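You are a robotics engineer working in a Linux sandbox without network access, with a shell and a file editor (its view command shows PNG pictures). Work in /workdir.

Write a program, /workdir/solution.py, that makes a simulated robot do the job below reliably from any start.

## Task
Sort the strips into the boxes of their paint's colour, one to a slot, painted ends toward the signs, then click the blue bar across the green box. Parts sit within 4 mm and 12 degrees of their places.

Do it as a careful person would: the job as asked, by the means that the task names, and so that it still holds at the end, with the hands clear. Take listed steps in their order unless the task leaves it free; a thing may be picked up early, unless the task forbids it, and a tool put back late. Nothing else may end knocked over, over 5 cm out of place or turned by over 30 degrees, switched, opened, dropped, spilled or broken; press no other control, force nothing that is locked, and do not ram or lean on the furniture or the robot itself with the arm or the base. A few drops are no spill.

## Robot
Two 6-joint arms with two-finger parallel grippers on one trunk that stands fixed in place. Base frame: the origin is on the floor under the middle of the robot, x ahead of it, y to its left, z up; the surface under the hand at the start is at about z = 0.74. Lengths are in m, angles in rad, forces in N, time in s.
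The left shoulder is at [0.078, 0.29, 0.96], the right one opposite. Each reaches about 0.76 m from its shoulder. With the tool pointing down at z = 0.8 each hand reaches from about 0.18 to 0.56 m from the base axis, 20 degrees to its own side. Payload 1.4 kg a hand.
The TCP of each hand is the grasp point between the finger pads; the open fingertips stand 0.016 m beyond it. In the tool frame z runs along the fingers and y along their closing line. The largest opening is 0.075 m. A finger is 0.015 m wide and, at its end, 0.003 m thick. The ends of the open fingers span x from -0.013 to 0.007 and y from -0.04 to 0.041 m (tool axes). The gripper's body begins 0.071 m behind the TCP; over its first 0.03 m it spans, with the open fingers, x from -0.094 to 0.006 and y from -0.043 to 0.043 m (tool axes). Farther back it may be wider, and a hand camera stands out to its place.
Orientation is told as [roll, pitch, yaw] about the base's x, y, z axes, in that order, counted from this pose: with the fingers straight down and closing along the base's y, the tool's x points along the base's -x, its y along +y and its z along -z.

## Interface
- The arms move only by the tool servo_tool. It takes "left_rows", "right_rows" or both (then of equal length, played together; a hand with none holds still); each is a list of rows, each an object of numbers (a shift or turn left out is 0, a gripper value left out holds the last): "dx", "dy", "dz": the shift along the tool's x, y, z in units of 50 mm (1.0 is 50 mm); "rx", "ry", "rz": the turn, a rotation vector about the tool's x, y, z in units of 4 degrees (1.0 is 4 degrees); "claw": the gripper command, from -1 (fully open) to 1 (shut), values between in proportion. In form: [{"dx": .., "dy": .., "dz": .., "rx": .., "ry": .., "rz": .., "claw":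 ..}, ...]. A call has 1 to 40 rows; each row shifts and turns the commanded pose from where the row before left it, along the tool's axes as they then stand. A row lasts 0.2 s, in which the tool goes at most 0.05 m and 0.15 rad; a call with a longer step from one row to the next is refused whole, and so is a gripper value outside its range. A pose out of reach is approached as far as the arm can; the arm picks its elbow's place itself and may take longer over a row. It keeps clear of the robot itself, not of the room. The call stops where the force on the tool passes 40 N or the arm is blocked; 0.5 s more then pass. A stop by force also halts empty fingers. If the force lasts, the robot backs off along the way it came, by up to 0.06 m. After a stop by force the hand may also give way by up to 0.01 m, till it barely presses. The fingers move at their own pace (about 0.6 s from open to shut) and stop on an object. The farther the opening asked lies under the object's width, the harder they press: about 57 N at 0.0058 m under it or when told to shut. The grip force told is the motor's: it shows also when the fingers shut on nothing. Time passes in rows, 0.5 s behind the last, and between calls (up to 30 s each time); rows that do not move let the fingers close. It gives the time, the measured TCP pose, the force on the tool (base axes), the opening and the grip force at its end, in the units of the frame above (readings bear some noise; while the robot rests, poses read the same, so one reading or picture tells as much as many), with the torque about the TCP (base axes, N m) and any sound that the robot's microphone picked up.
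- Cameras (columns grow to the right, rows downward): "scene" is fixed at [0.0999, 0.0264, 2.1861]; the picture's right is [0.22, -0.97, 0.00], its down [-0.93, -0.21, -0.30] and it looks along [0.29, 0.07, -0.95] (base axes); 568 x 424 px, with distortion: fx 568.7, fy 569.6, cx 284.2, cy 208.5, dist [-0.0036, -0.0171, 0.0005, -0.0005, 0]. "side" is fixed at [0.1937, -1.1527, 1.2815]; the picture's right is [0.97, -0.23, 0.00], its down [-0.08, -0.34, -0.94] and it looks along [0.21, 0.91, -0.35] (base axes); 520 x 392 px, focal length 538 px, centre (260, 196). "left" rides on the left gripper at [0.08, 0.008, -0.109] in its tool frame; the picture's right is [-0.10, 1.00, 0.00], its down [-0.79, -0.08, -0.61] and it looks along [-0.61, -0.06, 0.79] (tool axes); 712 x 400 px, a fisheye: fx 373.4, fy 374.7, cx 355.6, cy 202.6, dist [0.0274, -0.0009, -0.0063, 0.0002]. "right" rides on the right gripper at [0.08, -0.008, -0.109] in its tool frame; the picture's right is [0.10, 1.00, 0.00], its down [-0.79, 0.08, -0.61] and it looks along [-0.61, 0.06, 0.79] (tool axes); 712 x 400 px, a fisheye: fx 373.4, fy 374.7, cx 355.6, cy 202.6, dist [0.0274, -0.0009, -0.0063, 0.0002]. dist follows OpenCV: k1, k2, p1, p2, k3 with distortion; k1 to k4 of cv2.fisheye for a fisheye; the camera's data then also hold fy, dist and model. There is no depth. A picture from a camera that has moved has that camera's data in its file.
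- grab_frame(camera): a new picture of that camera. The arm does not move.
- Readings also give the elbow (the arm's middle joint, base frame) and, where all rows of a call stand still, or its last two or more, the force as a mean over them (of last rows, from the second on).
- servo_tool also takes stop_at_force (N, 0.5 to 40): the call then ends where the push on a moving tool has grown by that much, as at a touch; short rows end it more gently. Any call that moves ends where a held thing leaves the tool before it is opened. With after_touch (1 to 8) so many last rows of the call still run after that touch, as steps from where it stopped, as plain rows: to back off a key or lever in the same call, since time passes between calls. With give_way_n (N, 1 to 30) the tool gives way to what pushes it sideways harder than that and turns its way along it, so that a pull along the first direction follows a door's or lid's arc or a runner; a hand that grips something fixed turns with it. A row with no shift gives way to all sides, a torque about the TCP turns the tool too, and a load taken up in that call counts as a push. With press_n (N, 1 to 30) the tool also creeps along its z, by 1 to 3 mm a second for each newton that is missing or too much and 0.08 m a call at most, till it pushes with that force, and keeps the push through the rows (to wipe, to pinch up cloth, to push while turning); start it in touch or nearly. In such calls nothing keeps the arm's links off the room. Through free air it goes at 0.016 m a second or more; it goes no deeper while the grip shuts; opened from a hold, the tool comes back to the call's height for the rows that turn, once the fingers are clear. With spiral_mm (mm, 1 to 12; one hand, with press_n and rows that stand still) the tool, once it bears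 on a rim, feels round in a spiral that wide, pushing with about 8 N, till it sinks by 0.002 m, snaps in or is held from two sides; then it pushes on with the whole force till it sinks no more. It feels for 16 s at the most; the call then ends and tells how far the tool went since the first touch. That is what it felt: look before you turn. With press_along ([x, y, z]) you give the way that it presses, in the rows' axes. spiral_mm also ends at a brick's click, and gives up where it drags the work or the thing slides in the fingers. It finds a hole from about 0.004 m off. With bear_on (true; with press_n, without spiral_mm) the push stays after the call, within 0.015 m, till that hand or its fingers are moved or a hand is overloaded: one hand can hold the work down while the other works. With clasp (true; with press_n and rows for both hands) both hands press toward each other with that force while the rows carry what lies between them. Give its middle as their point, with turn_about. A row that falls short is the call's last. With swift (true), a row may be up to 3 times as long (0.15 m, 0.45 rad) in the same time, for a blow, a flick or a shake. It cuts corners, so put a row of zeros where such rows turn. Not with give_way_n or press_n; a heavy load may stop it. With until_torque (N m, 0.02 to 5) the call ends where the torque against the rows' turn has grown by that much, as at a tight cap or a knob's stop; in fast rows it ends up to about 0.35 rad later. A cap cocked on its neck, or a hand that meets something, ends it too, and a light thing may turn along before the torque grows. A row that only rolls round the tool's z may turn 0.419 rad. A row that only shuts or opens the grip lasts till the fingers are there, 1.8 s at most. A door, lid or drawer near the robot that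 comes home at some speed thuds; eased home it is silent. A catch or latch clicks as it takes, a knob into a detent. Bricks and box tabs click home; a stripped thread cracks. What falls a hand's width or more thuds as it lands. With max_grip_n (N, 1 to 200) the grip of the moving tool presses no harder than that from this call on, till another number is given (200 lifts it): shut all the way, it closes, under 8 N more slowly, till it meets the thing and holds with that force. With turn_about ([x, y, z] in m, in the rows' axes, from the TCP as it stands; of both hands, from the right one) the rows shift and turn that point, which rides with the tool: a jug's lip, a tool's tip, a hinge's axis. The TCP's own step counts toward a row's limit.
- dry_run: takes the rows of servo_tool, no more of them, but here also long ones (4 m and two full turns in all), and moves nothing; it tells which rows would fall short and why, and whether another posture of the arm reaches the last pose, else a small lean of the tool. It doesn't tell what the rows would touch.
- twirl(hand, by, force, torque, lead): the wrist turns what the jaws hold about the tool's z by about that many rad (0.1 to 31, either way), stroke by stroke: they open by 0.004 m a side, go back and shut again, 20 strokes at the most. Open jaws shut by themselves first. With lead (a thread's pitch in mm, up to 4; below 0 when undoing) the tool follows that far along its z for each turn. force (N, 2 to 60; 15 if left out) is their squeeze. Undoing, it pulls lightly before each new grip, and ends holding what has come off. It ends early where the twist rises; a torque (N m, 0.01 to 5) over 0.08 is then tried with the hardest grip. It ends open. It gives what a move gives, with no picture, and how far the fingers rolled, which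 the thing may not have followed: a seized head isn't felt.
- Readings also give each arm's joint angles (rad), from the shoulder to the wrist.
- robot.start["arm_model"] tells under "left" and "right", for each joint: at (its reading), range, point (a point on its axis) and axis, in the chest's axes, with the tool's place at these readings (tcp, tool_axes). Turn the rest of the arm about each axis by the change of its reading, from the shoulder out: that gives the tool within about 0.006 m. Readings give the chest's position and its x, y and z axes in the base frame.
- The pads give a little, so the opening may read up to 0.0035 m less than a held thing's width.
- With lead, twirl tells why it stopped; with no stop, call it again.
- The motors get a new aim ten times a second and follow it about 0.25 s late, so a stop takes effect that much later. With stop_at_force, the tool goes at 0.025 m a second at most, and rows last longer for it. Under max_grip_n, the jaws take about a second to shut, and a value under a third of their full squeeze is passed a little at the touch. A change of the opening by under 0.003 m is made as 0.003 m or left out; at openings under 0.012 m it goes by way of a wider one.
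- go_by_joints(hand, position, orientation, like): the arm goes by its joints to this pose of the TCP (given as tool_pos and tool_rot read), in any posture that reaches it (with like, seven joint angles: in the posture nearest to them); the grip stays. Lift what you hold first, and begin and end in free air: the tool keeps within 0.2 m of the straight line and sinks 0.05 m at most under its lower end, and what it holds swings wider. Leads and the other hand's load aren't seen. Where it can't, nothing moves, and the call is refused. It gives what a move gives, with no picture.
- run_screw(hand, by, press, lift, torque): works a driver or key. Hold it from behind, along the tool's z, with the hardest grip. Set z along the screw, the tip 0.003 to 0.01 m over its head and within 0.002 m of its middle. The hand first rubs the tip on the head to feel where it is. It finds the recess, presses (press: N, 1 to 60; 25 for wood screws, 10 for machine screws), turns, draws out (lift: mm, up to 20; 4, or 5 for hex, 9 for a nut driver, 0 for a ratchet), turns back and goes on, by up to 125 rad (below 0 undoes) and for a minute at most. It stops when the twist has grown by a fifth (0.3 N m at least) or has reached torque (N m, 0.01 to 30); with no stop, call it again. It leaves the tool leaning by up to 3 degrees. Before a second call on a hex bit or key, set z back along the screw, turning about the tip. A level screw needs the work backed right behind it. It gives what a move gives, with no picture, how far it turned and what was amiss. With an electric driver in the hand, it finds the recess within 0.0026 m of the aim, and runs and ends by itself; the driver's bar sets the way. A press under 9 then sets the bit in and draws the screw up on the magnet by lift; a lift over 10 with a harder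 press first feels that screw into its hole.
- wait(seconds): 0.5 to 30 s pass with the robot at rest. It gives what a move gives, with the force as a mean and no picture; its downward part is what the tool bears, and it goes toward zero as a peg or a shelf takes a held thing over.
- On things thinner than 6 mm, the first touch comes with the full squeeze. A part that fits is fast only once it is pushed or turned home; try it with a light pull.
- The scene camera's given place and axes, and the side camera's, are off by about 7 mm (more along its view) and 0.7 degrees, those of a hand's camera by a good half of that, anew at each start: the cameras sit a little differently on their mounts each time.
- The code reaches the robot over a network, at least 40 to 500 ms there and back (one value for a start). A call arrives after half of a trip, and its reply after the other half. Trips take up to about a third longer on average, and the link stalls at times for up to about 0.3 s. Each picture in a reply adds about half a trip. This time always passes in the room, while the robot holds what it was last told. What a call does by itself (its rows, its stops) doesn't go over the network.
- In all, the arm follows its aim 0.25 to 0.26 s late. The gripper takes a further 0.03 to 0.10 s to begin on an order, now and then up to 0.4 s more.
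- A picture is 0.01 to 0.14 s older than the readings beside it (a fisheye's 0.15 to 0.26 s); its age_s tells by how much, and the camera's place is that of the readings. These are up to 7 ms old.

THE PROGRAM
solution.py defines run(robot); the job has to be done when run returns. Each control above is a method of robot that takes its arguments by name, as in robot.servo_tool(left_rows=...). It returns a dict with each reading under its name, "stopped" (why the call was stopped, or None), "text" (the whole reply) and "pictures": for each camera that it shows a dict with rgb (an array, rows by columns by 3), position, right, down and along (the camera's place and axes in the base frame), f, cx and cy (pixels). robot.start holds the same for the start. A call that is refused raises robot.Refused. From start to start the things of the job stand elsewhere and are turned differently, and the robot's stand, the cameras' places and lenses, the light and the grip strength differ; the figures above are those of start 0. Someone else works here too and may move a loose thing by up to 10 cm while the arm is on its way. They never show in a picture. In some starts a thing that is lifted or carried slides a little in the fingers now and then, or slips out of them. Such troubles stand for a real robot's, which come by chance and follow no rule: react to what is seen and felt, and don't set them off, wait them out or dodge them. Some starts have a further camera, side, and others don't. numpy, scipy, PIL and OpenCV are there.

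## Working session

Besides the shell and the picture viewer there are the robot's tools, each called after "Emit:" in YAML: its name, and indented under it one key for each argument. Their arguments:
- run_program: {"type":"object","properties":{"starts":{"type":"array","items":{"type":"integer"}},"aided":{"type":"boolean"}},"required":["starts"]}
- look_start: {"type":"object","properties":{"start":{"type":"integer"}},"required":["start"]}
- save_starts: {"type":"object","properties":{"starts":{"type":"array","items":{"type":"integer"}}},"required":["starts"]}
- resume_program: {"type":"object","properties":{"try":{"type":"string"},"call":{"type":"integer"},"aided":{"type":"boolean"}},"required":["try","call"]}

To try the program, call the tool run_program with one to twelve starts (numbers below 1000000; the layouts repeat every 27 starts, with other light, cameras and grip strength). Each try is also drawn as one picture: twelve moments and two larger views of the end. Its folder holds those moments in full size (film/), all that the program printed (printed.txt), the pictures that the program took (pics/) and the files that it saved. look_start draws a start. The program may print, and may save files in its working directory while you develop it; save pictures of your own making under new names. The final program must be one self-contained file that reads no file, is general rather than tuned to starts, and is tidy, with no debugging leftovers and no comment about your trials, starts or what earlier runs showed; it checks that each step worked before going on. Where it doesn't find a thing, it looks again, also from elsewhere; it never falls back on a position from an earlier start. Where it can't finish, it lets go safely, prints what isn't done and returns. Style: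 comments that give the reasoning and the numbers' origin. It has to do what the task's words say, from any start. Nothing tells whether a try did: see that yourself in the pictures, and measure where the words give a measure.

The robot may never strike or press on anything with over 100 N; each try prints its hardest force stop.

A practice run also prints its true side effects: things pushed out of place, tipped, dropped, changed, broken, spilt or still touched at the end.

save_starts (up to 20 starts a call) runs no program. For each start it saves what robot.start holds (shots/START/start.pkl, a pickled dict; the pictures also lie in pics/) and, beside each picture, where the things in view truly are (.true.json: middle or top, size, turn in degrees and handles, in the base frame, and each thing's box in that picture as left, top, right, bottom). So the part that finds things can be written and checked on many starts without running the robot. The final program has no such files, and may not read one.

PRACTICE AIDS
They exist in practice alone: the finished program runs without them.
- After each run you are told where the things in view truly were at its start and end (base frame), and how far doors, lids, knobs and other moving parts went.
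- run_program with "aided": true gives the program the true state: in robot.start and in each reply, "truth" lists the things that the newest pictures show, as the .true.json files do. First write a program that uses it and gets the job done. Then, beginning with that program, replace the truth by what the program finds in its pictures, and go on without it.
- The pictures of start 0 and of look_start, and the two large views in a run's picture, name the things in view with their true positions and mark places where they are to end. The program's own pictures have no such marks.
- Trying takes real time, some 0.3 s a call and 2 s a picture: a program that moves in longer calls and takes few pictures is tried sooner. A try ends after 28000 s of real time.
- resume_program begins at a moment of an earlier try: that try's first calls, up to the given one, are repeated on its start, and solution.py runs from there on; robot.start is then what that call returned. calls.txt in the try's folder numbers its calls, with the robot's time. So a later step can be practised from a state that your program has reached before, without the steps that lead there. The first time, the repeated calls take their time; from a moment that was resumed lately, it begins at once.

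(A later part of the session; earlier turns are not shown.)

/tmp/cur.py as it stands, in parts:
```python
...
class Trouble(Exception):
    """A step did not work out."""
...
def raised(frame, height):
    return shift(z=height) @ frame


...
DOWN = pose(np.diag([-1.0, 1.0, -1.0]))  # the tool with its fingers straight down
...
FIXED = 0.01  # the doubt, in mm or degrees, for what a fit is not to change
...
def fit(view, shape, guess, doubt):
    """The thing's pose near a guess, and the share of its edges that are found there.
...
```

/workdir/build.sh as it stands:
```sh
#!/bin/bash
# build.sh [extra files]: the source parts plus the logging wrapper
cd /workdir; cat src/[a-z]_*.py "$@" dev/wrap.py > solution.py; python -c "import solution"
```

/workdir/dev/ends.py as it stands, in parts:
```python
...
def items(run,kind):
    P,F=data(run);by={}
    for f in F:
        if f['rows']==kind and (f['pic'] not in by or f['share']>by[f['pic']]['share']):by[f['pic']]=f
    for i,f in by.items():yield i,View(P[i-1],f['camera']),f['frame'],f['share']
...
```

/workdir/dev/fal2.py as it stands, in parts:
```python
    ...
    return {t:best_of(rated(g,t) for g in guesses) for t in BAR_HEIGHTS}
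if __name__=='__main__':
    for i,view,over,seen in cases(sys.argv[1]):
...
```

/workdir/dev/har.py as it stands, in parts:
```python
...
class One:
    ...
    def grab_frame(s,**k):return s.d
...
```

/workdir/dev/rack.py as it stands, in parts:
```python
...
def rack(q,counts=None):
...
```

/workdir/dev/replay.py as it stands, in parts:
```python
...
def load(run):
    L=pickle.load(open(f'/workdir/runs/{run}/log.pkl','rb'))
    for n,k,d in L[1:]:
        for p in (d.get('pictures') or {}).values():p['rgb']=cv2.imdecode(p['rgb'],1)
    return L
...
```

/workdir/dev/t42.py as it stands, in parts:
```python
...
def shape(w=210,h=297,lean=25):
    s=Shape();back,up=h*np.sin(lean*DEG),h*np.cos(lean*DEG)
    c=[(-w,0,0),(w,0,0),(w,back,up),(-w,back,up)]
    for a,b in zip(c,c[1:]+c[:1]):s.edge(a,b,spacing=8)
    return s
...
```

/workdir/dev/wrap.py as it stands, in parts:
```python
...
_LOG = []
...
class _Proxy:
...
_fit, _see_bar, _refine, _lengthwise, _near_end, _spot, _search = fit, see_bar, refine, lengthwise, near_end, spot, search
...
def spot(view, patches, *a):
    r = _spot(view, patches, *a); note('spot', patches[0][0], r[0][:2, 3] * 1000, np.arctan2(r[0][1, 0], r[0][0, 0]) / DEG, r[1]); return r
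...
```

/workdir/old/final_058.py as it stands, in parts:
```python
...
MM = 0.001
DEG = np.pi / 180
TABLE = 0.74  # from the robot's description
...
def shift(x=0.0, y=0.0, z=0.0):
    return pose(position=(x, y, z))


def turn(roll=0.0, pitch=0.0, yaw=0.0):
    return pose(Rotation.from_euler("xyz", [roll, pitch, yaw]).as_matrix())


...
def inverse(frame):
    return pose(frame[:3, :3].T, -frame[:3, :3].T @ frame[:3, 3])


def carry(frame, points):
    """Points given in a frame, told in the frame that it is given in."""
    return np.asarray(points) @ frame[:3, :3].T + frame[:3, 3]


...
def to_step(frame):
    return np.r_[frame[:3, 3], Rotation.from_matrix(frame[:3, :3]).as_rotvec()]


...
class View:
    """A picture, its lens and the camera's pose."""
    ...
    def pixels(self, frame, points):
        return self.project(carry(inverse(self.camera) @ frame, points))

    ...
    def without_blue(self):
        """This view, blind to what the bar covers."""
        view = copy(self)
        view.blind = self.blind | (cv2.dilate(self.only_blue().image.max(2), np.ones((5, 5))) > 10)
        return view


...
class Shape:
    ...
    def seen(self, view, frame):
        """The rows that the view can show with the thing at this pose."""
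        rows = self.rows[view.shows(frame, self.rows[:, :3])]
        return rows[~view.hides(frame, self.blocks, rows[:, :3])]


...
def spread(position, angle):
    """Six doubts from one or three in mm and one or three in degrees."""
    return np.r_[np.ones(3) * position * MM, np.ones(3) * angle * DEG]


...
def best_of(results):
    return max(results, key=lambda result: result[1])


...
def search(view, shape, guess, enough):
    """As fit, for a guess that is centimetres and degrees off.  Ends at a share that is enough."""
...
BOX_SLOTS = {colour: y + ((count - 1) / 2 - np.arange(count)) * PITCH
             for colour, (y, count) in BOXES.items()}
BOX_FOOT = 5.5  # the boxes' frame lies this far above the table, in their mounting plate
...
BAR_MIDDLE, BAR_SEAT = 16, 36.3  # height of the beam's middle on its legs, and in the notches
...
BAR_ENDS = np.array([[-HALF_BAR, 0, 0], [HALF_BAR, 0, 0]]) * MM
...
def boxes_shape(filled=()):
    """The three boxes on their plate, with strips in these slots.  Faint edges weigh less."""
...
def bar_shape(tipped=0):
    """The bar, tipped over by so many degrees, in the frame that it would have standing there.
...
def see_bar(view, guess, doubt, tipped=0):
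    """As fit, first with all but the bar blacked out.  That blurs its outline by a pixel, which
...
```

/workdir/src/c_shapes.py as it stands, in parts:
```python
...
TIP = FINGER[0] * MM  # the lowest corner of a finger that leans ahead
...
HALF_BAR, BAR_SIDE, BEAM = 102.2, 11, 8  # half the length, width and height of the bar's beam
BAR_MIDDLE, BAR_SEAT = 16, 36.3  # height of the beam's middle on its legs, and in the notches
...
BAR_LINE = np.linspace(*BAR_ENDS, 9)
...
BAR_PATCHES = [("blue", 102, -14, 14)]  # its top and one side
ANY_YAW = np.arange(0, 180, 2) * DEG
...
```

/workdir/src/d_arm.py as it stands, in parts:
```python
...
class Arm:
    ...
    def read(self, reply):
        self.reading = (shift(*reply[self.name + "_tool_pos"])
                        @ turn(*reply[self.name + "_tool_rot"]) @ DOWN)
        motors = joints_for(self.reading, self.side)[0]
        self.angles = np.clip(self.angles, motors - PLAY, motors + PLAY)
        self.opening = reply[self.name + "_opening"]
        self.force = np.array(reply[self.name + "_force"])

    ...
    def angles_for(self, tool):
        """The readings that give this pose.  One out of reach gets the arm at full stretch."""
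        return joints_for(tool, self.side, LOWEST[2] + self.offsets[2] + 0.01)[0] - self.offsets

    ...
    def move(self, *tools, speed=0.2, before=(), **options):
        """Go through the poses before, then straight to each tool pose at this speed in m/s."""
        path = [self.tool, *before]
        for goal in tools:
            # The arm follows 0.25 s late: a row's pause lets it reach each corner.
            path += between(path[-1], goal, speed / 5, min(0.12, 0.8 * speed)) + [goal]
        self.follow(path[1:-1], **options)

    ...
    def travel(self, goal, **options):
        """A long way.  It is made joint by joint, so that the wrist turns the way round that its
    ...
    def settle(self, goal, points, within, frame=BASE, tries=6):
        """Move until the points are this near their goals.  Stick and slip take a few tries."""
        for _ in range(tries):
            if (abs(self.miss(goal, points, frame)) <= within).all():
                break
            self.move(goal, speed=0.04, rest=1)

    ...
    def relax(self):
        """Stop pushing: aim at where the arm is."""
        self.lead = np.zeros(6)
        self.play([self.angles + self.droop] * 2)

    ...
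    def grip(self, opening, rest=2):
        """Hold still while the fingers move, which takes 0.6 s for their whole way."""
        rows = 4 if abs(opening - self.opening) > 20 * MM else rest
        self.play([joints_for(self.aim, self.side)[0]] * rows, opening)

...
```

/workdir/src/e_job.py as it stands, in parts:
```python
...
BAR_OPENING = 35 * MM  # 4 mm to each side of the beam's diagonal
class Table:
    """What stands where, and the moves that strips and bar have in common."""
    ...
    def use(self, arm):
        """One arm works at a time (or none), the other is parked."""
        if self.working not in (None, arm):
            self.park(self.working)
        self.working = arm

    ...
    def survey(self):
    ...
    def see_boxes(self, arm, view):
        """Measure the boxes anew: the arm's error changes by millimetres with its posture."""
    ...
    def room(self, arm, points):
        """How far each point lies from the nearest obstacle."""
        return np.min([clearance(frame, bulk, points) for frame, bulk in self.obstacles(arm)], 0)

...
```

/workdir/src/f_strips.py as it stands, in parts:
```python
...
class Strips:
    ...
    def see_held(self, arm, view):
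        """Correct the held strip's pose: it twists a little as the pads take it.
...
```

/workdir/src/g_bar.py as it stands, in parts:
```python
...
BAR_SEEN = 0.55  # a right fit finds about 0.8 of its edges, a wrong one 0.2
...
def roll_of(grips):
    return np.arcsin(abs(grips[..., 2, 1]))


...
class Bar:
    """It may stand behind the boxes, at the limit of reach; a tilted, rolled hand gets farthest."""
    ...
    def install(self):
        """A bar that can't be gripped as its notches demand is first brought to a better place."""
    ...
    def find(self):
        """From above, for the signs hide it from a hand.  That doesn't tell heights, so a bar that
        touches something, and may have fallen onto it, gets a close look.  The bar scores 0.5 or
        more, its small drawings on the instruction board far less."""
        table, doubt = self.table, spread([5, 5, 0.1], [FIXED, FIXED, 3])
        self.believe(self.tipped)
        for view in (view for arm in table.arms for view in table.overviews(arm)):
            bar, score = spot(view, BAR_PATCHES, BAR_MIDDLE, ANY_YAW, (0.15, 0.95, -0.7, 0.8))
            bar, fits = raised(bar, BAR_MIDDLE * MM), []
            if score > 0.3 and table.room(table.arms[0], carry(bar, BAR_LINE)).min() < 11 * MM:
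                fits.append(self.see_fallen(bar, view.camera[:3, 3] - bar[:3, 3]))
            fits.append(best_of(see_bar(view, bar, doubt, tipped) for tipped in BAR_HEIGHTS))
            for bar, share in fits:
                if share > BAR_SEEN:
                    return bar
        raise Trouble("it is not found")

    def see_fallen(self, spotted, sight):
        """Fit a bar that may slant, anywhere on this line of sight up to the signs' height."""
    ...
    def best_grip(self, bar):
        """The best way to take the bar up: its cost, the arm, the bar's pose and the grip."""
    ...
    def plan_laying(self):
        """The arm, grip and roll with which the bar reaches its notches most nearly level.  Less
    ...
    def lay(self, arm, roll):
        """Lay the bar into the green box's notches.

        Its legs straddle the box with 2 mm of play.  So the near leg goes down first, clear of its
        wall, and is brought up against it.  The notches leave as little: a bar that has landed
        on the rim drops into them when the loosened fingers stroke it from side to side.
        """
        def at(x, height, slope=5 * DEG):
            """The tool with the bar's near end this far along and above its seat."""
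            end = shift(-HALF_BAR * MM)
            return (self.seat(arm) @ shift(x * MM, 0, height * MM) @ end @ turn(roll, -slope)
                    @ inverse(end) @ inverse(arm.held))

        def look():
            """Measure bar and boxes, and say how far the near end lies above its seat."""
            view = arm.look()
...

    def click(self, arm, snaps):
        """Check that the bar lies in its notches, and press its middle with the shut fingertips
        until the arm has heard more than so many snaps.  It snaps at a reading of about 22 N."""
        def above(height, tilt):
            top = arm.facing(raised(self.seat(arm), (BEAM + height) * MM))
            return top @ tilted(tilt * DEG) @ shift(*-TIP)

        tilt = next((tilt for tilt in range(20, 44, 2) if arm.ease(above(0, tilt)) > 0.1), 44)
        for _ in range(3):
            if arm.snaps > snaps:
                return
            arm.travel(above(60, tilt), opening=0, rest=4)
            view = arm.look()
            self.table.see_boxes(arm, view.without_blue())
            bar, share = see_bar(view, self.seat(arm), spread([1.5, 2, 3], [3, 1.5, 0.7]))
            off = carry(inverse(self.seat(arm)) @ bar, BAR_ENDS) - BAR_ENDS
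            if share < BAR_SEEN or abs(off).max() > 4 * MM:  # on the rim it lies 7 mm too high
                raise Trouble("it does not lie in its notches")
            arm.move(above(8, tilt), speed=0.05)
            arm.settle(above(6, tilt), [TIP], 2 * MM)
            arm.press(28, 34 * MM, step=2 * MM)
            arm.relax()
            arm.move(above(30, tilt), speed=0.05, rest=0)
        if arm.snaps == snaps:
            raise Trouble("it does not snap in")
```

View /workdir/v/a.png

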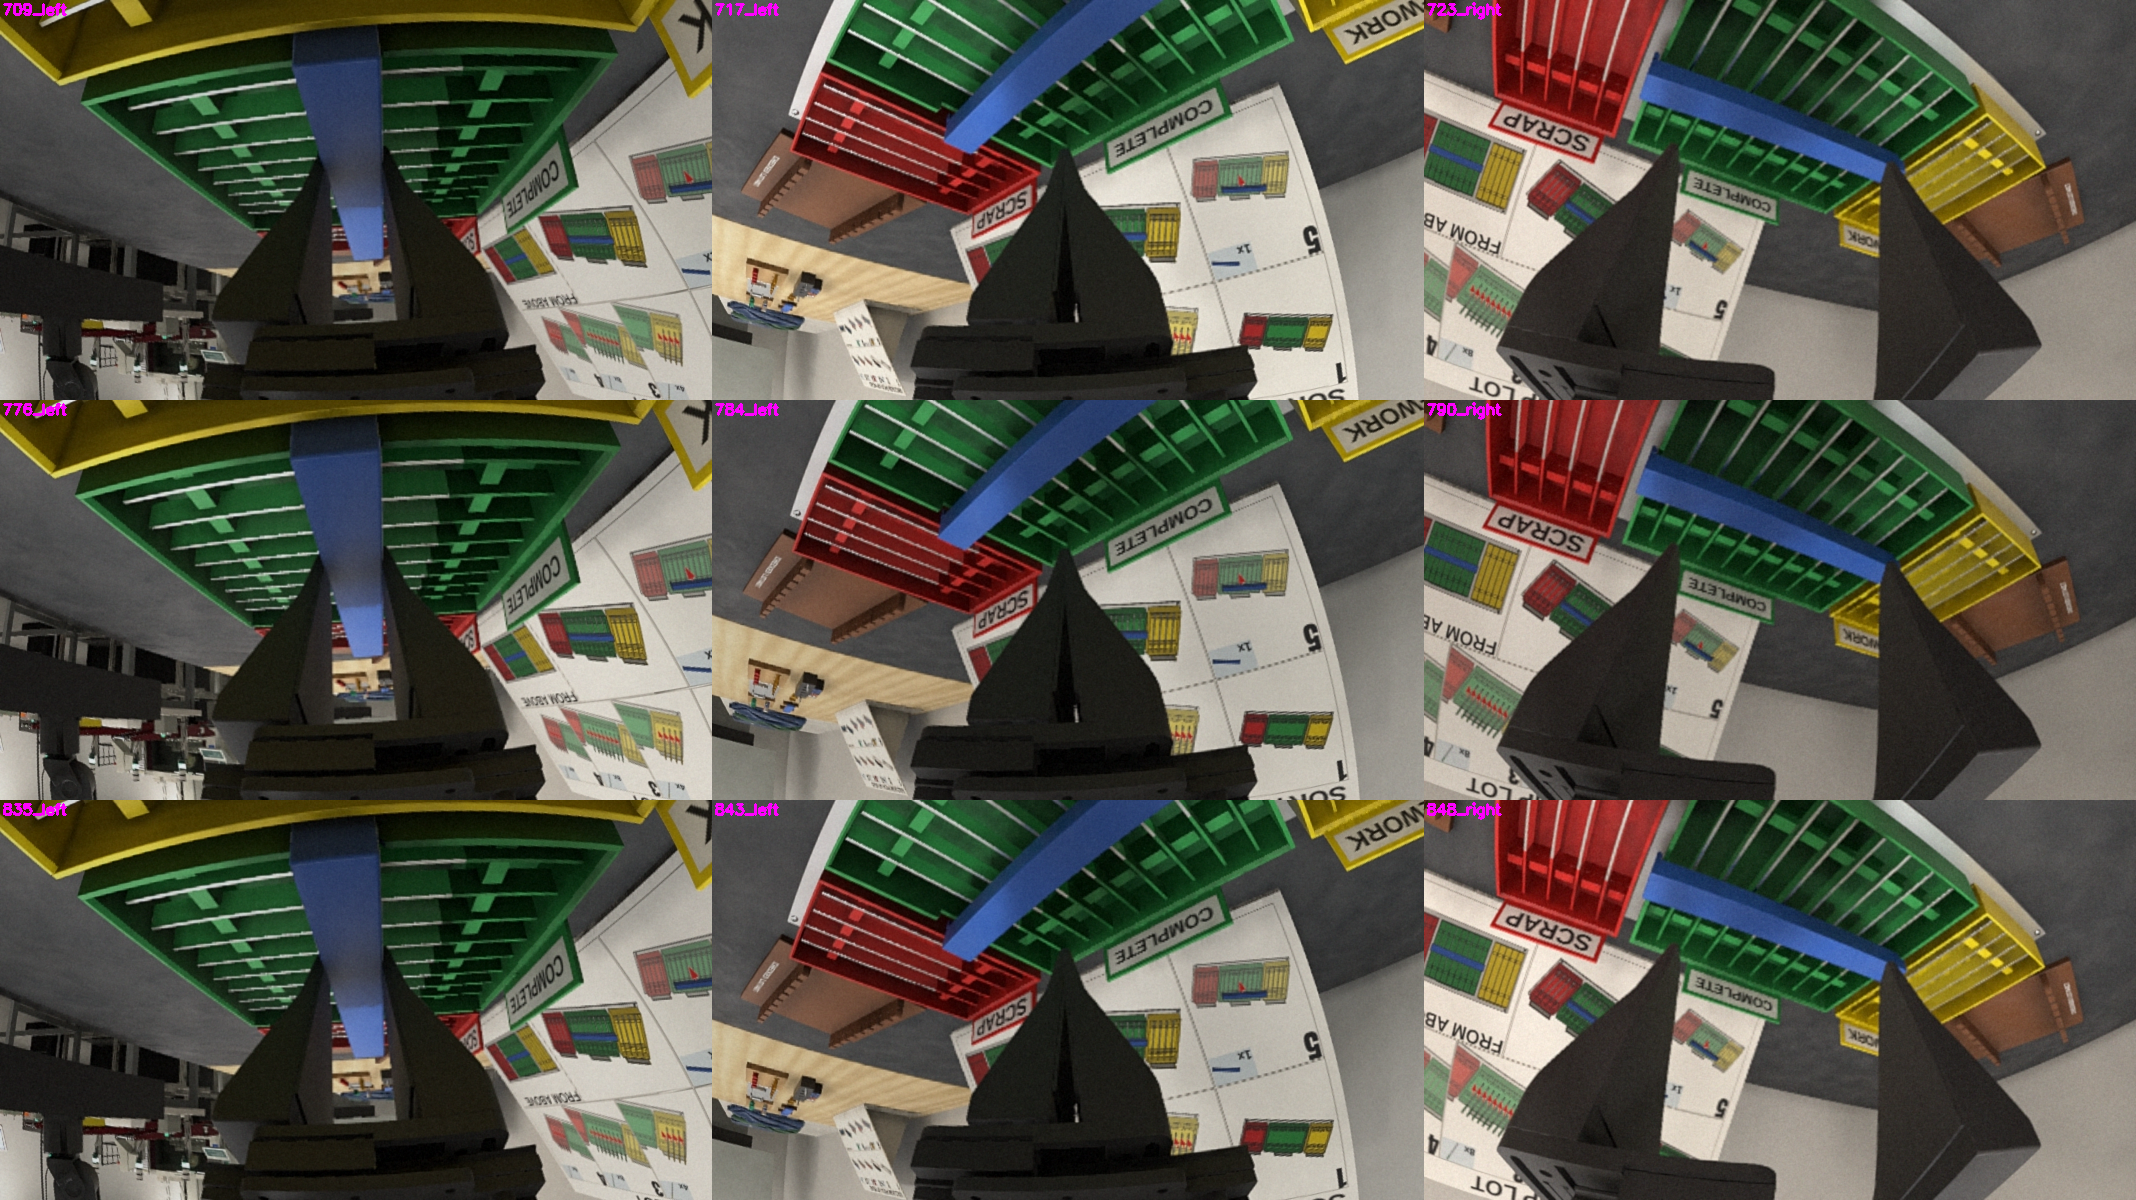

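```bash
cd /workdir; cat > dev/t53.py <<'EOF'
import sys,json,cv2,numpy as np
sys.path.insert(0,'/workdir')
import importlib.util
sp=importlib.util.spec_from_file_location('S','/workdir/old/final_058.py'); S=importlib.util.module_from_spec(sp); sp.loader.exec_module(S)
globals().update({k:v for k,v in vars(S).items() if not k.startswith('__')})
np.set_printoptions(precision=1,suppress=True,linewidth=200)
d='/workdir/runs/058_start597/pics/'
def view(n):
    p=json.load(open(d+n+'.json')); p['rgb']=cv2.imread(d+n+'.png')[...,::-1].copy()
    if 'dist' in p and len(p['dist'])==4: p['model']='fisheye'
    return View(p)
allslots=[y for s in BOX_SLOTS.values() for y in s]
boxes0=shift(0.51,-0.06,TABLE+BOX_FOOT*MM)
def draw(im,v,shape,frame,col,k):
    r=shape.seen(v,frame)
    for p in v.pixels(frame,r[:,:3]): cv2.circle(im,tuple(np.round((p+.5)*k-.5).astype(int)),1,col,-1)
if __name__=='__main__':
  ims=[]
  for n in ['704_left','706_left','709_left','717_left','723_right','771_left','773_left','776_left','784_left','790_right','835_left','843_left']:
    v=view(n)
    b,s=search(v.without_blue(),boxes_shape(allslots),boxes0,0.8)
    seat=b@shift(z=BAR_SEAT*MM)@turn(yaw=-np.pi/2)
    res=best_of(see_bar(v,seat@shift(z=z*MM)@turn(pitch=-p*DEG),spread([3,4,5],[4,2,2])) for z,p in ((0,0),(5,2),(10,5),(30,5),(40,5)))
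    rel=inverse(seat)@res[0]
    print(n,round(s,2),round(res[1],2),(carry(rel,BAR_ENDS)-BAR_ENDS).ravel()*1000,to_step(rel)[3:]/DEG)
    im=cv2.resize(v.rgb[...,::-1],None,fx=2,fy=2,interpolation=cv2.INTER_CUBIC)
    draw(im,v,bar_shape(),res[0],(0,255,255),2); draw(im,v.without_blue(),boxes_shape(),b,(255,0,255),2)
    cv2.putText(im,n,(2,24),0,0.8,(255,255,255),2); ims.append(im)
  cv2.imwrite('/workdir/v/a.png',np.vstack([np.hstack([ims[1],ims[2]]),np.hstack([ims[3],ims[4]])]))
EOF
python dev/t53.py
```

```text
704_left 0.7 0.91 [-1.8 -2.  31.6 -2.3 -2.2 45.9] [-0.4 -4.  -0.1]
706_left 0.68 0.9 [-2.  -0.3 22.  -2.6 -0.3 38. ] [-0.3 -4.5 -0. ]
709_left 0.39 0.25 [ 1.3  8.3 34.2  0.5  4.3 52.8] [ 5.7 -5.3 -0.9]
717_left 0.88 0.98 [ 0.4  1.5 -3.3 -0.1  8.3  7.7] [ 2.3 -3.   2. ]
723_right 0.81 0.82 [ 0.  -0.1  0.3 -0.3  7.3  8.8] [ 2.6 -2.3  2.1]
771_left 0.7 0.93 [-1.8 -2.6 29.7 -2.4 -2.7 45.3] [-0.5 -4.4 -0.1]
773_left 0.7 0.9 [-1.6  1.3 22.1 -2.3  0.9 38.9] [-0.4 -4.7 -0.1]
776_left 0.54 0.6 [ 1.8  0.1  6.   0.9  0.3 24.7] [ 0.8 -5.2  0.1]
784_left 0.87 0.99 [ 2.2 -0.1 -0.   2.1  3.7  5.6] [ 2.  -1.5  1.1]
790_right 0.81 0.81 [-0.2  3.9 -3.3 -0.3  6.4  3.6] [ 3.6 -1.9  0.8]
835_left 0.63 0.82 [-1.6 -0.7  0.6 -2.5 -0.3 20.5] [-0.8 -5.6  0.1]
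843_left 0.87 0.97 [ 1.4  0.7 -2.2  1.1  8.6  6.7] [ 4.1 -2.4  2.3]
```

View /workdir/v/a.png

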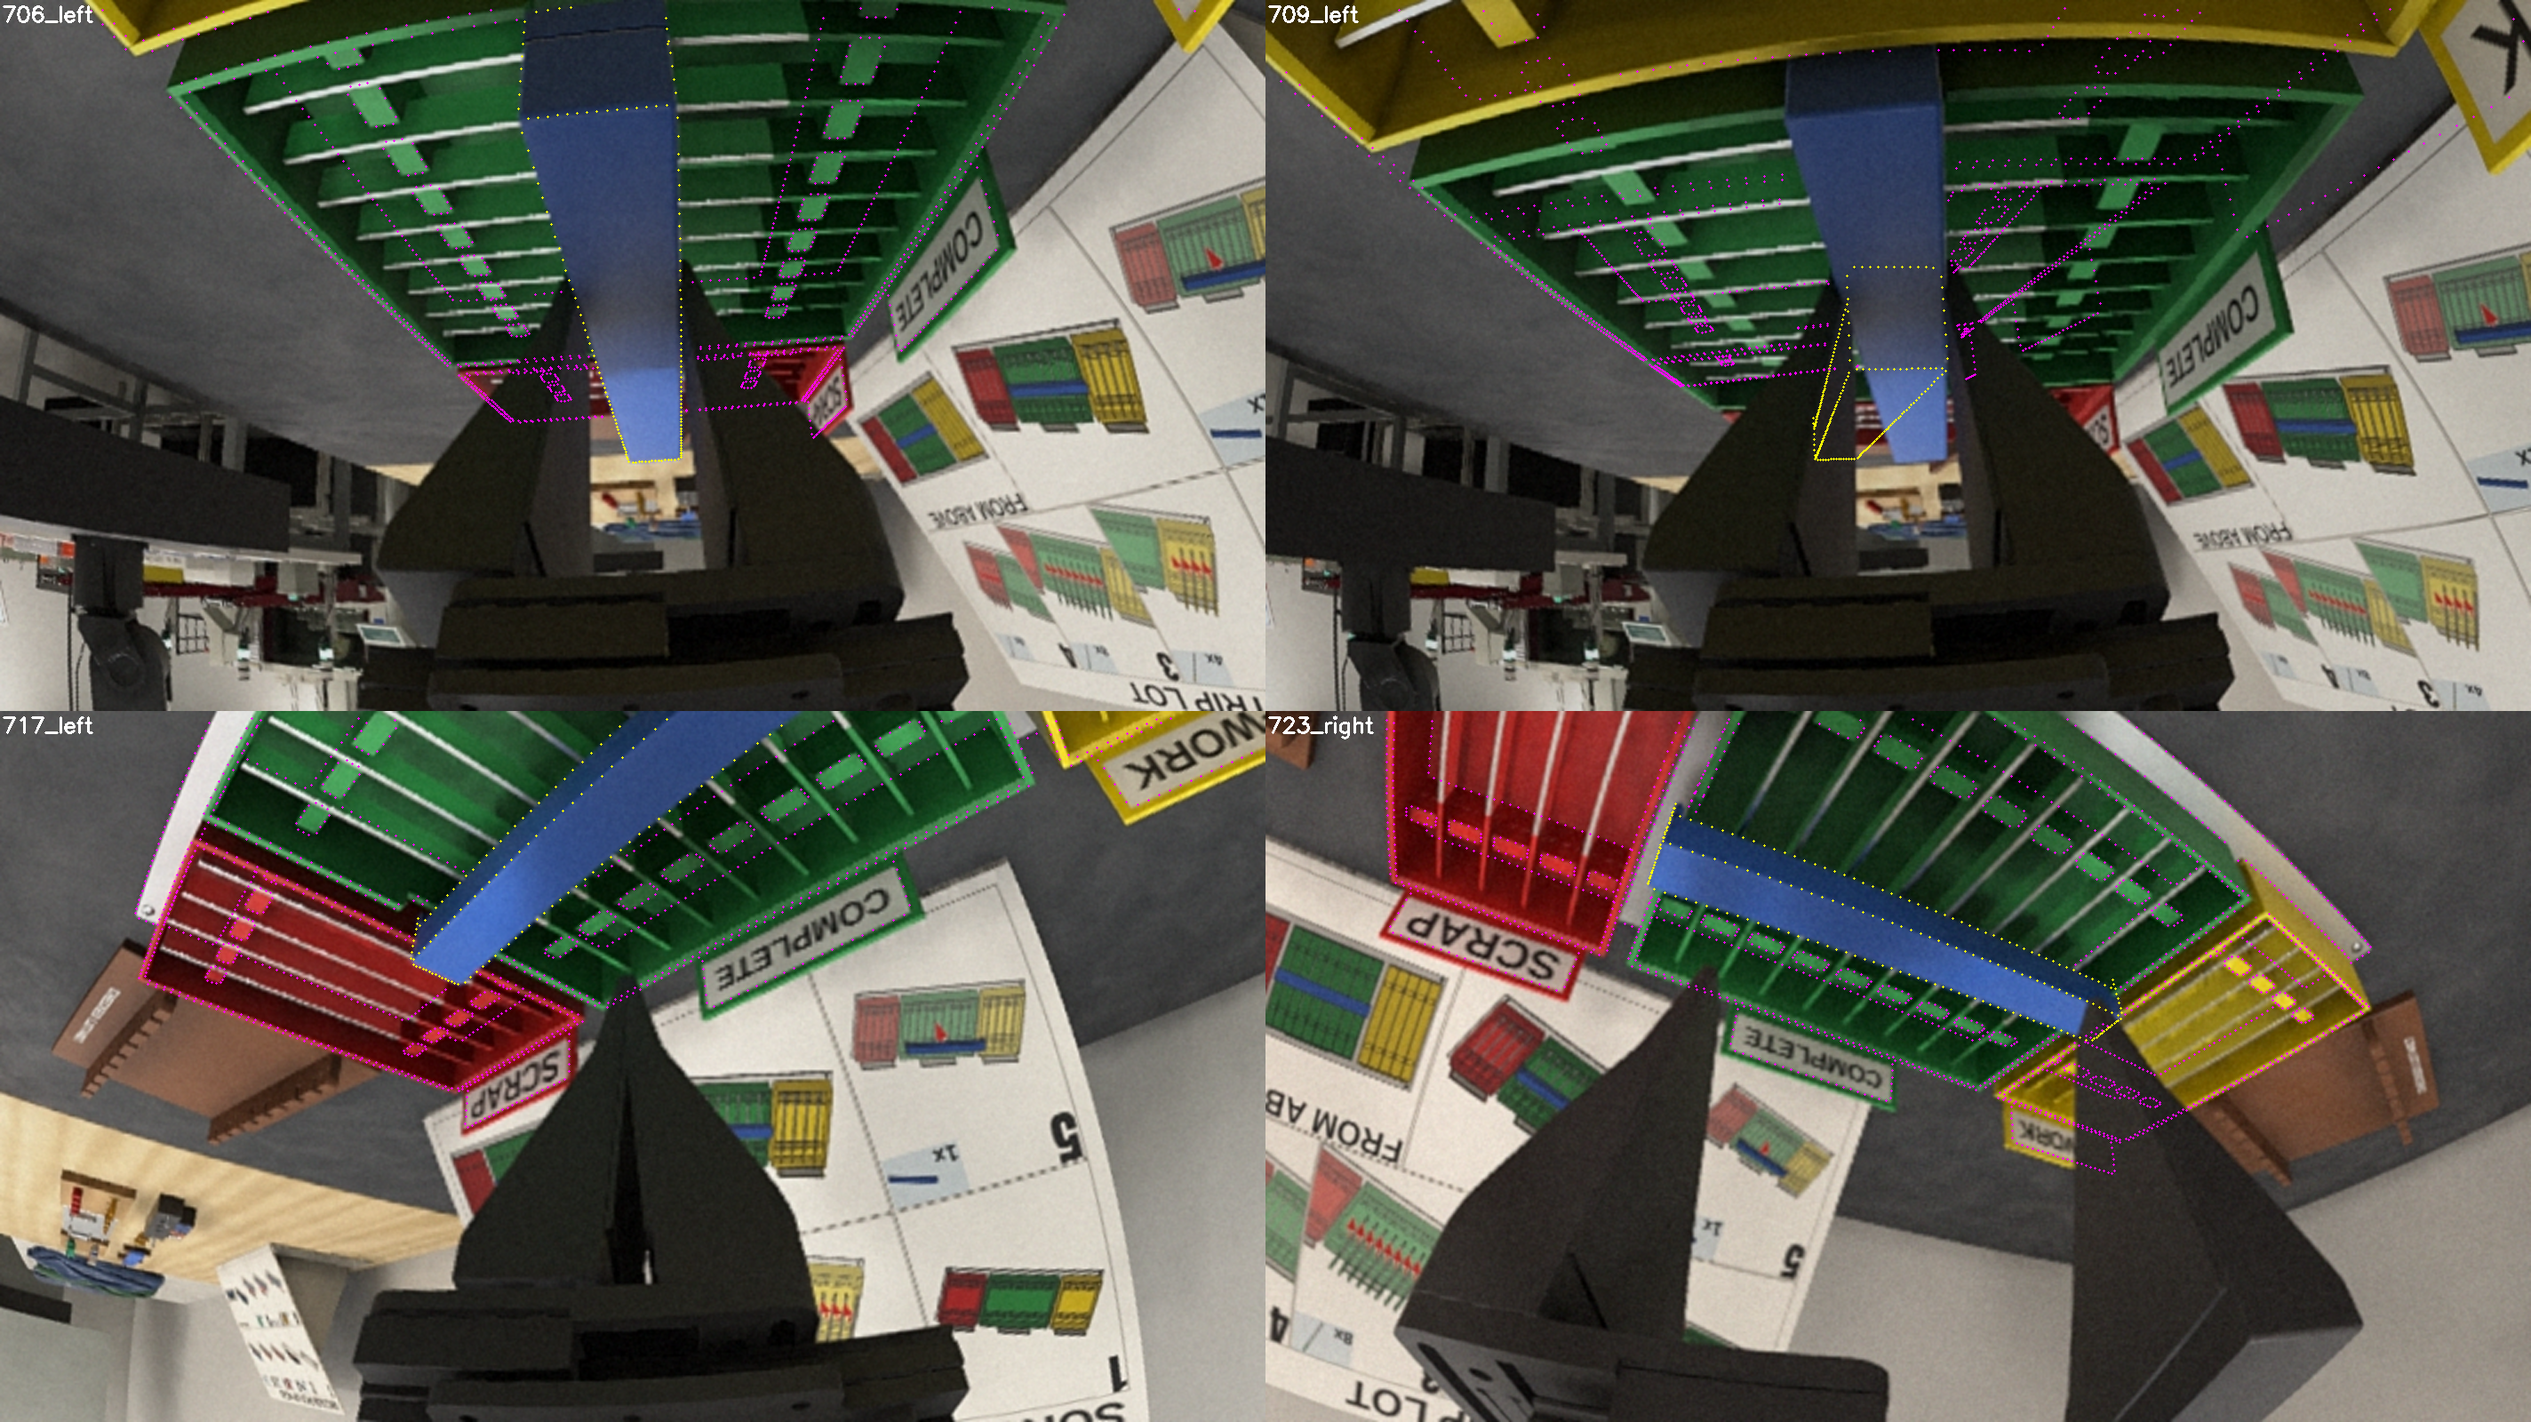

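```bash
cd /workdir; sed -n 584,600p runs/058_start597/calls.txt; cat > dev/t_lay2.py <<'EOF'


def resumed(robot):
    start = dict(robot.wait(seconds=0.5))
    for name, side in (("left", 1), ("right", -1)):
        p = start[name + "_tool_pos"]
        if p[2] < 0.9:
            M = (turn(*start[name + "_tool_rot"]) @ DOWN)[:3, :3]
            d = M.T @ [0, 0, 0.4]
            robot.servo_tool(**{name + "_rows": [dict(dx=d[0], dy=d[1], dz=d[2])] * 4})
        robot.go_by_joints(hand=name, position=[0.25, 0.46 * side, 0.98], orientation=[0, 0, 0], like=[-0.6 , 0.047, 0.0, 1.78, 1.307, 1.585, -0.574])
    start = dict(robot.wait(seconds=0.5))
    start["pictures"] = {n: robot.grab_frame(camera=n)["pictures"][n] for n in ("left", "right")}
    robot.start = start
    _LOG[0] = ("start", {}, start); del _LOG[1:]; _Proxy.npic = 0
    table = Table(robot)
    for arm in table.arms:
        arm.aim = shift(0.25, 0.46 * arm.side, 0.98) @ DOWN
    table.waiting = {arm: {} for arm in table.arms}
    global RACK_SEEN
    RACK_SEEN = 0.8
    table.survey()
    table.placed = [y for slots in BOX_SLOTS.values() for y in slots]
    return table


def probe(self, arm, label, guess):
    view = arm.look()
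    boxes, s = _fit(view.without_blue(), boxes_shape(self.table.placed), self.table.boxes[arm], spread(4, 0.8))
    seat = boxes @ shift(z=BAR_SEAT * MM) @ turn(yaw=-arm.side * np.pi / 2)
    bar, share = _see_bar(view, guess, spread([3, 4, 4], [3, 2, 2]))
    rel = inverse(seat) @ bar
    tip = carry(inverse(seat) @ arm.tool, TIP * [1, 0, 1])
    print(_Proxy.npic, label, round(s, 2), round(share, 2), np.round((carry(rel, BAR_ENDS) - BAR_ENDS).ravel() * 1000, 1), 'roll', round(to_step(rel)[3] / DEG, 1),
          'tip', np.round(tip * 1000, 1), 'read', np.round(carry(inverse(self.seat(arm)) @ arm.tool, TIP) * 1000, 1), arm.force, round(arm.opening * 1000, 1))
    return bar


def lay(self, arm, roll):
    def at(x, height, slope=5 * DEG):
        end = shift(-HALF_BAR * MM)
        return (self.seat(arm) @ shift(x * MM, 0, height * MM) @ end @ turn(roll, -slope)
                @ inverse(end) @ inverse(arm.held))

    def look():
        view = arm.look()
        self.see_held(arm, view, spread([2, 1, 1], [2, 1, 1]))
        self.table.see_boxes(arm, view.without_blue())
        return carry(inverse(self.seat(arm)) @ arm.tool @ arm.held, BAR_ENDS[0])[2]

    print(arm.name, roll / DEG, np.round(arm.angles_for(at(0, 0, 0)), 2))
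    arm.travel(at(0, 45), rest=0)
    arm.move(at(-3, 30), speed=0.05)
    look()
    for _ in range(3):
        arm.move(raised(arm.tool, max(0, (at(-3, 20) - arm.tool)[2, 3])), at(-3, 22), speed=0.05)
        look()
        arm.move(at(-3, 19), speed=0.04)
        arm.settle(at(-3, 19), carry(arm.held, BAR_ENDS), np.array([1.3, 2, 3]) * MM, self.seat(arm))
        arm.move(at(-3, 0), speed=0.02, free=False)
        if look() < 5 * MM:
            break
    b = probe(self, arm, 'leg down', arm.tool @ arm.held)
    arm.move(at(4.5, 1), speed=0.02, free=False)
    b = probe(self, arm, 'at wall', arm.tool @ arm.held)
    arm.move(at(4, 0, 0), speed=0.02, free=False)
    b = probe(self, arm, 'level', arm.tool @ arm.held)
    arm.relax()
    b = probe(self, arm, 'relaxed', b)
    level, arm.held = at(1, 3, 0), None
    arm.grip(28 * MM)
    b = probe(self, arm, 'loosened', b)
    across = self.seat(arm)[:3, 1] * 5.5 * MM
    for name, goal in (('+', shift(*across) @ level), ('-', shift(*-across) @ level), ('0', level)):
        arm.move(goal, speed=0.02, free=False, rest=1)
        b = probe(self, arm, 'stroke' + name, b)
    arm.grip(BAR_OPENING)
    arm.move(raised(arm.tool, 30 * MM), speed=0.05, rest=0)


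def run(robot):
    table = resumed(robot)
    count = [0]
    def once(self, arm, roll):
        count[0] += 1
        if count[0] > 2: raise SystemExit
        lay(self, arm, roll)
    Bar.lay = once
    Bar(table).install()
    table.use(None)
EOF
./build.sh dev/t_lay2.py
```

```text
584 1005.0 s grab_frame
585 1008.1 s grab_frame
586 1014.6 s servo_tool
587 1016.0 s servo_tool
588 1017.3 s servo_tool
589 1018.6 s servo_tool
590 1019.9 s servo_tool
591 1021.4 s servo_tool
592 1022.8 s servo_tool
593 1023.2 s grab_frame
594 1025.4 s servo_tool
595 1027.0 s servo_tool
596 1028.3 s servo_tool
597 1029.6 s servo_tool
598 1030.0 s grab_frame
599 1032.3 s servo_tool
600 1033.6 s servo_tool
```

Emit:
resume_program:
  try: "058_start597"
  call: 585
  aided: true

```text
start 597: the program ran to its end; ended at 1291 s after 145 calls; force stops 0; side effects: none; picture: runs/059_start597/film.png
truly, at the start (base frame, m): yellow-tipped strip middle [0.533, 0.373, 0.766], turned -103.0 degrees; green-tipped strip middle [0.528, 0.351, 0.766], turned -103.0 degrees; green-tipped strip middle [0.523, 0.33, 0.766], turned 77.0 degrees; yellow-tipped strip middle [0.518, 0.308, 0.766], turned -103.0 degrees; green-tipped strip middle [0.513, 0.287, 0.766], turned -103.0 degrees; yellow-tipped strip middle [0.508, 0.265, 0.766], turned 77.0 degrees; yellow-tipped strip middle [0.503, 0.244, 0.766], turned -103.0 degrees; green-tipped strip middle [0.498, 0.223, 0.766], turned -103.0 degrees; green-tipped strip middle [0.491, -0.346, 0.766], turned -101.0 degrees; red-tipped strip middle [0.487, -0.368, 0.766], turned 79.0 degrees; green-tipped strip middle [0.483, -0.389, 0.766], turned -101.0 degrees; green-tipped strip middle [0.479, -0.411, 0.766],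 turned -101.0 degrees; red-tipped strip middle [0.474, -0.432, 0.766], turned -101.0 degrees; red-tipped strip middle [0.47, -0.454, 0.766], turned -101.0 degrees; green-tipped strip middle [0.466, -0.476, 0.766], turned 79.0 degrees; red-tipped strip middle [0.462, -0.497, 0.766], turned -101.0 degrees
truly, at the end (base frame, m): yellow-tipped strip middle [0.511, 0.136, 0.766], turned -90.0 degrees; green-tipped strip middle [0.511, 0.017, 0.766], turned -90.0 degrees; green-tipped strip middle [0.511, -0.049, 0.766], turned -90.0 degrees; yellow-tipped strip middle [0.511, 0.114, 0.766], turned -90.0 degrees; green-tipped strip middle [0.51, -0.005, 0.766], turned -90.0 degrees; yellow-tipped strip middle [0.511, 0.07, 0.766], turned -90.0 degrees; yellow-tipped strip middle [0.509, 0.091, 0.766], turned -90.0 degrees; green-tipped strip middle [0.509, -0.027, 0.766], turned -90.0 degrees; green-tipped strip middle [0.509, -0.137, 0.766], turned -90.0 degrees; red-tipped strip middle [0.511, -0.19, 0.766], turned -90.0 degrees; green-tipped strip middle [0.51, -0.115, 0.766], turned -90.0 degrees; green-tipped strip middle [0.511, -0.093, 0.766], turned -90.0 degrees; red-tipped strip middle [0.51, -0.256, 0.766], turned -90.0 degrees; red-tipped strip middle [0.508, -0.234, 0.766], turned -90.0 degrees; green-tipped strip middle [0.511, -0.071, 0.766], turned -90.0 degrees; red-tipped strip middle [0.51, -0.213, 0.766], turned -90.0 degrees
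left 0.0 [-0.53  0.97  0.91  0.84 -0.53 -0.89]
31 leg down 0.79 0.75 [-5.  -0.2  1.  -5.7  1.6 18. ] roll -0.2 tip [-45.6   0.2   2.9] read [-45.5   0.1   3.1] [-0.2  0.5  1.9] 20.9
32 at wall 0.79 0.83 [ 0.6  0.3 -0.3 -0.1  2.3 16.6] roll -0.6 tip [-40.3   0.8   1.9] read [-38.6   0.    2.1] [-4.1  4.3  0.1] 20.9
33 level 0.81 0.79 [1.3 0.4 1.2 1.3 0.3 1.4] roll -0.0 tip [-39.4   0.3  -1.7] read [-38.   -1.2  -1.9] [-5.2  4.7  3.8] 20.9
34 relaxed 0.81 0.83 [1.2 0.5 1.2 1.2 0.3 1.4] roll -0.1 tip [-39.5   0.3  -1.7] read [-38.   -1.2  -1.9] [-1.9  1.1  1.4] 20.9
35 loosened 0.81 0.84 [ 1.6  0.3  0.3  1.6 -0.2  1.3] roll 0.1 tip [-39.9  -0.6  -2.6] read [-38.4  -1.9  -2.7] [ 1.7 -1.2  0.3] 28.1
36 stroke+ 0.82 0.82 [1.1 0.4 0.4 1.1 0.1 1.4] roll 0.0 tip [-39.7   3.2  -0.7] read [-40.1   3.   -0.8] [-5.1  1.9  0.4] 28.1
37 stroke- 0.81 0.83 [ 1.9 -0.7  0.6  1.9 -0.4  1.2] roll -0.1 tip [-41.6  -3.5  -2.4] read [-40.6  -4.5  -1.4] [ 5.4 -1.7 -1.1] 28.1
38 stroke0 0.82 0.84 [ 1.1 -0.4  0.5  1.1 -0.3  1.4] roll -0.4 tip [-40.4   1.9  -0.5] read [-39.8   1.   -0.4] [-4.9  2.1  0.9] 28.1
```

```bash
cd /workdir; grep -c 'does not lie in its notches' runs/04[1-9]_*/notes.txt runs/05*/notes.txt | grep -v ':0'; cat > dev/t54.py <<'EOF'
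from t53 import *
import pickle,time
start=pickle.load(open('/workdir/shots/0/start.pkl','rb')) if 1 else None
class R:
    start=start
    class Refused(Exception):pass
table=Table(R())
boxes=shift(0.51,-0.06,TABLE+BOX_FOOT*MM)
for a in table.arms: table.boxes[a]=boxes
table.rack[table.arms[0]]=shift(0.515,0.297,TABLE)@turn(yaw=-13*DEG); table.rack[table.arms[1]]=shift(0.476,-0.421,TABLE)@turn(yaw=-11*DEG)
job=Bar(table)
for n in ('876_scene','883_scene'):
    v=view(n)
    seen,share=fit(v,boxes_shape(),boxes,spread([20,20,12],[FIXED,FIXED,0.7])); v.camera=boxes@inverse(seen)@v.camera
    bar,score=spot(v,BAR_PATCHES,BAR_MIDDLE,ANY_YAW,(0.15,0.95,-0.7,0.8)); bar=raised(bar,BAR_MIDDLE*MM)
    bar,s=see_bar(v,bar,spread([5,5,0.1],[FIXED,FIXED,3]))
    print(n,share,score,s,bar[:3,3]*1000,np.arctan2(bar[1,0],bar[0,0])/DEG,carry(bar,BAR_ENDS)*1000, table.room(table.arms[0],carry(bar,BAR_LINE)).min()*1000)
    c,arm,f,g=job.best_grip(bar); print(c,arm and arm.name,g is not None and (f@g)[:3,3]*1000, g is not None and roll_of(g)/DEG)
    print(job.plan_laying()[0].name)
# map of cost near the robot
for x in (0.17,0.19,0.21,0.24):
    print(x,[ [int(min(999,job.best_grip(shift(x,y,TABLE+0.016)@turn(yaw=w*DEG))[0])) for w in (90,60,120)] for y in (-0.4,-0.3,-0.2,-0.1,0)])
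EOF
cd dev; ls ../shots | head -3; python t54.py
```

```text
runs/041_start300/notes.txt:1
0
1
10
876_scene 0.7657710797613325 0.8559676 0.8052173912950119 [ 287.7 -267.4  756. ] 103.51917303940094 [[ 311.6 -366.8  756. ]
 [ 263.8 -168.   756. ]] 77.06841486694357
3.75 right [ 294.8 -296.9  767.4] 0.0
left
883_scene 0.7702663671131624 0.855439 0.7565217391216636 [ 198.  -289.7  756. ] 103.25121818756156 [[ 221.4 -389.1  756. ]
 [ 174.5 -190.2  756. ]] -0.4649991965826883
31.320601171495355 right [ 212.9 -332.8  766.4] 24.0
left
0.17 [[316, 37, 423], [316, 31, 53], [316, 31, 37], [316, 31, 31], [316, 31, 31]]
0.19 [[156, 27, 263], [156, 20, 39], [156, 20, 27], [156, 20, 20], [156, 20, 20]]
0.21 [[24, 17, 103], [24, 13, 36], [24, 13, 17], [24, 13, 13], [24, 13, 13]]
0.24 [[3, 5, 25], [3, 11, 24], [3, 5, 5], [3, 5, 5], [3, 5, 5]]
```

```bash
cd /workdir; python - <<'EOF'
import re
p='src/g_bar.py'; s=open(p).read()
old='''                fits.append(self.see_fallen(bar, view.camera[:3, 3] - bar[:3, 3]))
'''
new='''                with suppress(Trouble):  # next to the robot's body no hand gets that look
                    fits.append(self.see_fallen(bar, view.camera[:3, 3] - bar[:3, 3]))
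'''
assert old in s; s=s.replace(old,new)

old='''        wall, and is brought up against it.  The notches leave as little: a bar that has landed
        on the rim drops into them when the loosened fingers stroke it from side to side.
        """
'''
new='''        wall, and is brought up against it.
        """
'''
assert old in s; s=s.replace(old,new)

old=s[s.index('        level, arm.held = at(1, 3, 0), None\n'):s.index('    def click(self')]
new='''        level, arm.held = at(1, 3, 0), None
        self.nudge(arm, level)
        arm.grip(BAR_OPENING)
        arm.move(raised(arm.tool, 30 * MM), speed=0.05, rest=0)

    def off_seat(self, arm):
        """How far the bar's ends lie from their places in the notches."""
        view = arm.look()
        self.table.see_boxes(arm, view.without_blue())
        bar, share = best_of(see_bar(view, self.seat(arm), spread([1.5, 2, 3], [3, 1.5, 0.7]) * widen)
                             for widen in (1, 2))
        if share < BAR_SEEN:
            raise Trouble("it does not lie across the green box")
        return carry(inverse(self.seat(arm)) @ bar, BAR_ENDS) - BAR_ENDS

    def nudge(self, arm, level):
        """The notches leave 1 mm to each side, so an end may land on the rim.  The loosened fingers
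        then stroke the bar toward them, slowly and ever farther, until it drops in."""
        arm.grip(28 * MM)  # 3 mm to each side
        for stroke in (6, 7, 8, 9, 10):
            off = self.off_seat(arm)
            if abs(off).max() < SEATED:
                return
            across = -np.sign(off[off[:, 2].argmax(), 1]) * stroke * MM * self.seat(arm)[:3, 1]
            arm.move(shift(*across) @ level, speed=0.008, free=False)
            arm.move(level, speed=0.02, free=False)

'''
s=s.replace(old,new)

old=s[s.index('            view = arm.look()\n            self.table.see_boxes(arm, view.without_blue())\n            bar, share = see_bar(view, self.seat(arm)'):s.index('                raise Trouble("it does not lie in its notches")')]
new='''            if abs(self.off_seat(arm)).max() > SEATED:
'''
s=s.replace(old,new)
old='''LEGS = '''
new='''SEATED = 4 * MM  # from its place in the notches; on the rim the bar lies 7 mm too high
LEGS = '''
s=s.replace(old,new,1)
open(p,'w').write(s)
EOF
sed -n '/def lay/,$p' src/g_bar.py; awk 'length>100' src/*.py; grep -c 'does not stand where it was' runs/04[1-9]_*/notes.txt runs/05*/notes.txt | grep -v ':0'; grep -h 'not where it was' runs/04[1-9]_*/notes.txt runs/05*/notes.txt | awk '{print $4}' | sort | uniq -c
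```

```text
    def lay(self, arm, roll):
        """Lay the bar into the green box's notches.

        Its legs straddle the box with 2 mm of play.  So the near leg goes down first, clear of its
        wall, and is brought up against it.
        """
        def at(x, height, slope=5 * DEG):
            """The tool with the bar's near end this far along and above its seat."""
            end = shift(-HALF_BAR * MM)
            return (self.seat(arm) @ shift(x * MM, 0, height * MM) @ end @ turn(roll, -slope)
                    @ inverse(end) @ inverse(arm.held))

        def look():
            """Measure bar and boxes, and say how far the near end lies above its seat."""
            view = arm.look()
            self.see_held(arm, view, spread([2, 1, 1], [2, 1, 1]))
            self.table.see_boxes(arm, view.without_blue())
            return carry(inverse(self.seat(arm)) @ arm.tool @ arm.held, BAR_ENDS[0])[2]

        arm.travel(at(0, 45), rest=0)
        arm.move(at(-3, 30), speed=0.05)
        look()
        for _ in range(3):
            arm.move(raised(arm.tool, max(0, (at(-3, 20) - arm.tool)[2, 3])), at(-3, 22),
                     speed=0.05)
            look()
            arm.move(at(-3, 19), speed=0.04)  # the leg then hangs 4 mm above the rim
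            arm.settle(at(-3, 19), carry(arm.held, BAR_ENDS), np.array([1.3, 2, 3]) * MM,
                       self.seat(arm))
            arm.move(at(-3, 0), speed=0.02, free=False)
            if look() < 5 * MM:  # a leg that stands on the wall holds it 7 mm up
                break
        arm.move(at(4.5, 1), at(4, 0, 0), speed=0.02, free=False)
        arm.relax()
        level, arm.held = at(1, 3, 0), None
        self.nudge(arm, level)
        arm.grip(BAR_OPENING)
        arm.move(raised(arm.tool, 30 * MM), speed=0.05, rest=0)

    def off_seat(self, arm):
        """How far the bar's ends lie from their places in the notches."""
        view = arm.look()
        self.table.see_boxes(arm, view.without_blue())
        bar, share = best_of(see_bar(view, self.seat(arm), spread([1.5, 2, 3], [3, 1.5, 0.7]) * widen)
                             for widen in (1, 2))
        if share < BAR_SEEN:
            raise Trouble("it does not lie across the green box")
        return carry(inverse(self.seat(arm)) @ bar, BAR_ENDS) - BAR_ENDS

    def nudge(self, arm, level):
        """The notches leave 1 mm to each side, so an end may land on the rim.  The loosened fingers
        then stroke the bar toward them, slowly and ever farther, until it drops in."""
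        arm.grip(28 * MM)  # 3 mm to each side
        for stroke in (6, 7, 8, 9, 10):
            off = self.off_seat(arm)
            if abs(off).max() < SEATED:
                return
            across = -np.sign(off[off[:, 2].argmax(), 1]) * stroke * MM * self.seat(arm)[:3, 1]
            arm.move(shift(*across) @ level, speed=0.008, free=False)
            arm.move(level, speed=0.02, free=False)

    def click(self, arm, snaps):
        """Check that the bar lies in its notches, and press its middle with the shut fingertips
        until the arm has heard more than so many snaps.  It snaps at a reading of about 22 N."""
        def above(height, tilt):
            top = arm.facing(raised(self.seat(arm), (BEAM + height) * MM))
            return top @ tilted(tilt * DEG) @ shift(*-TIP)

        tilt = next((tilt for tilt in range(20, 44, 2) if arm.ease(above(0, tilt)) > 0.1), 44)
        for _ in range(3):
            if arm.snaps > snaps:
                return
            arm.travel(above(60, tilt), opening=0, rest=4)
            if abs(self.off_seat(arm)).max() > SEATED:
                raise Trouble("it does not lie in its notches")
            arm.move(above(8, tilt), speed=0.05)
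            arm.settle(above(6, tilt), [TIP], 2 * MM)
            arm.press(28, 34 * MM, step=2 * MM)
            arm.relax()
            arm.move(above(30, tilt), speed=0.05, rest=0)
        if arm.snaps == snaps:
            raise Trouble("it does not snap in")
        bar, share = best_of(see_bar(view, self.seat(arm), spread([1.5, 2, 3], [3, 1.5, 0.7]) * widen)
runs/051_start571/notes.txt:1
runs/051_start578/notes.txt:1
      3 elect
     27 see_lying
```

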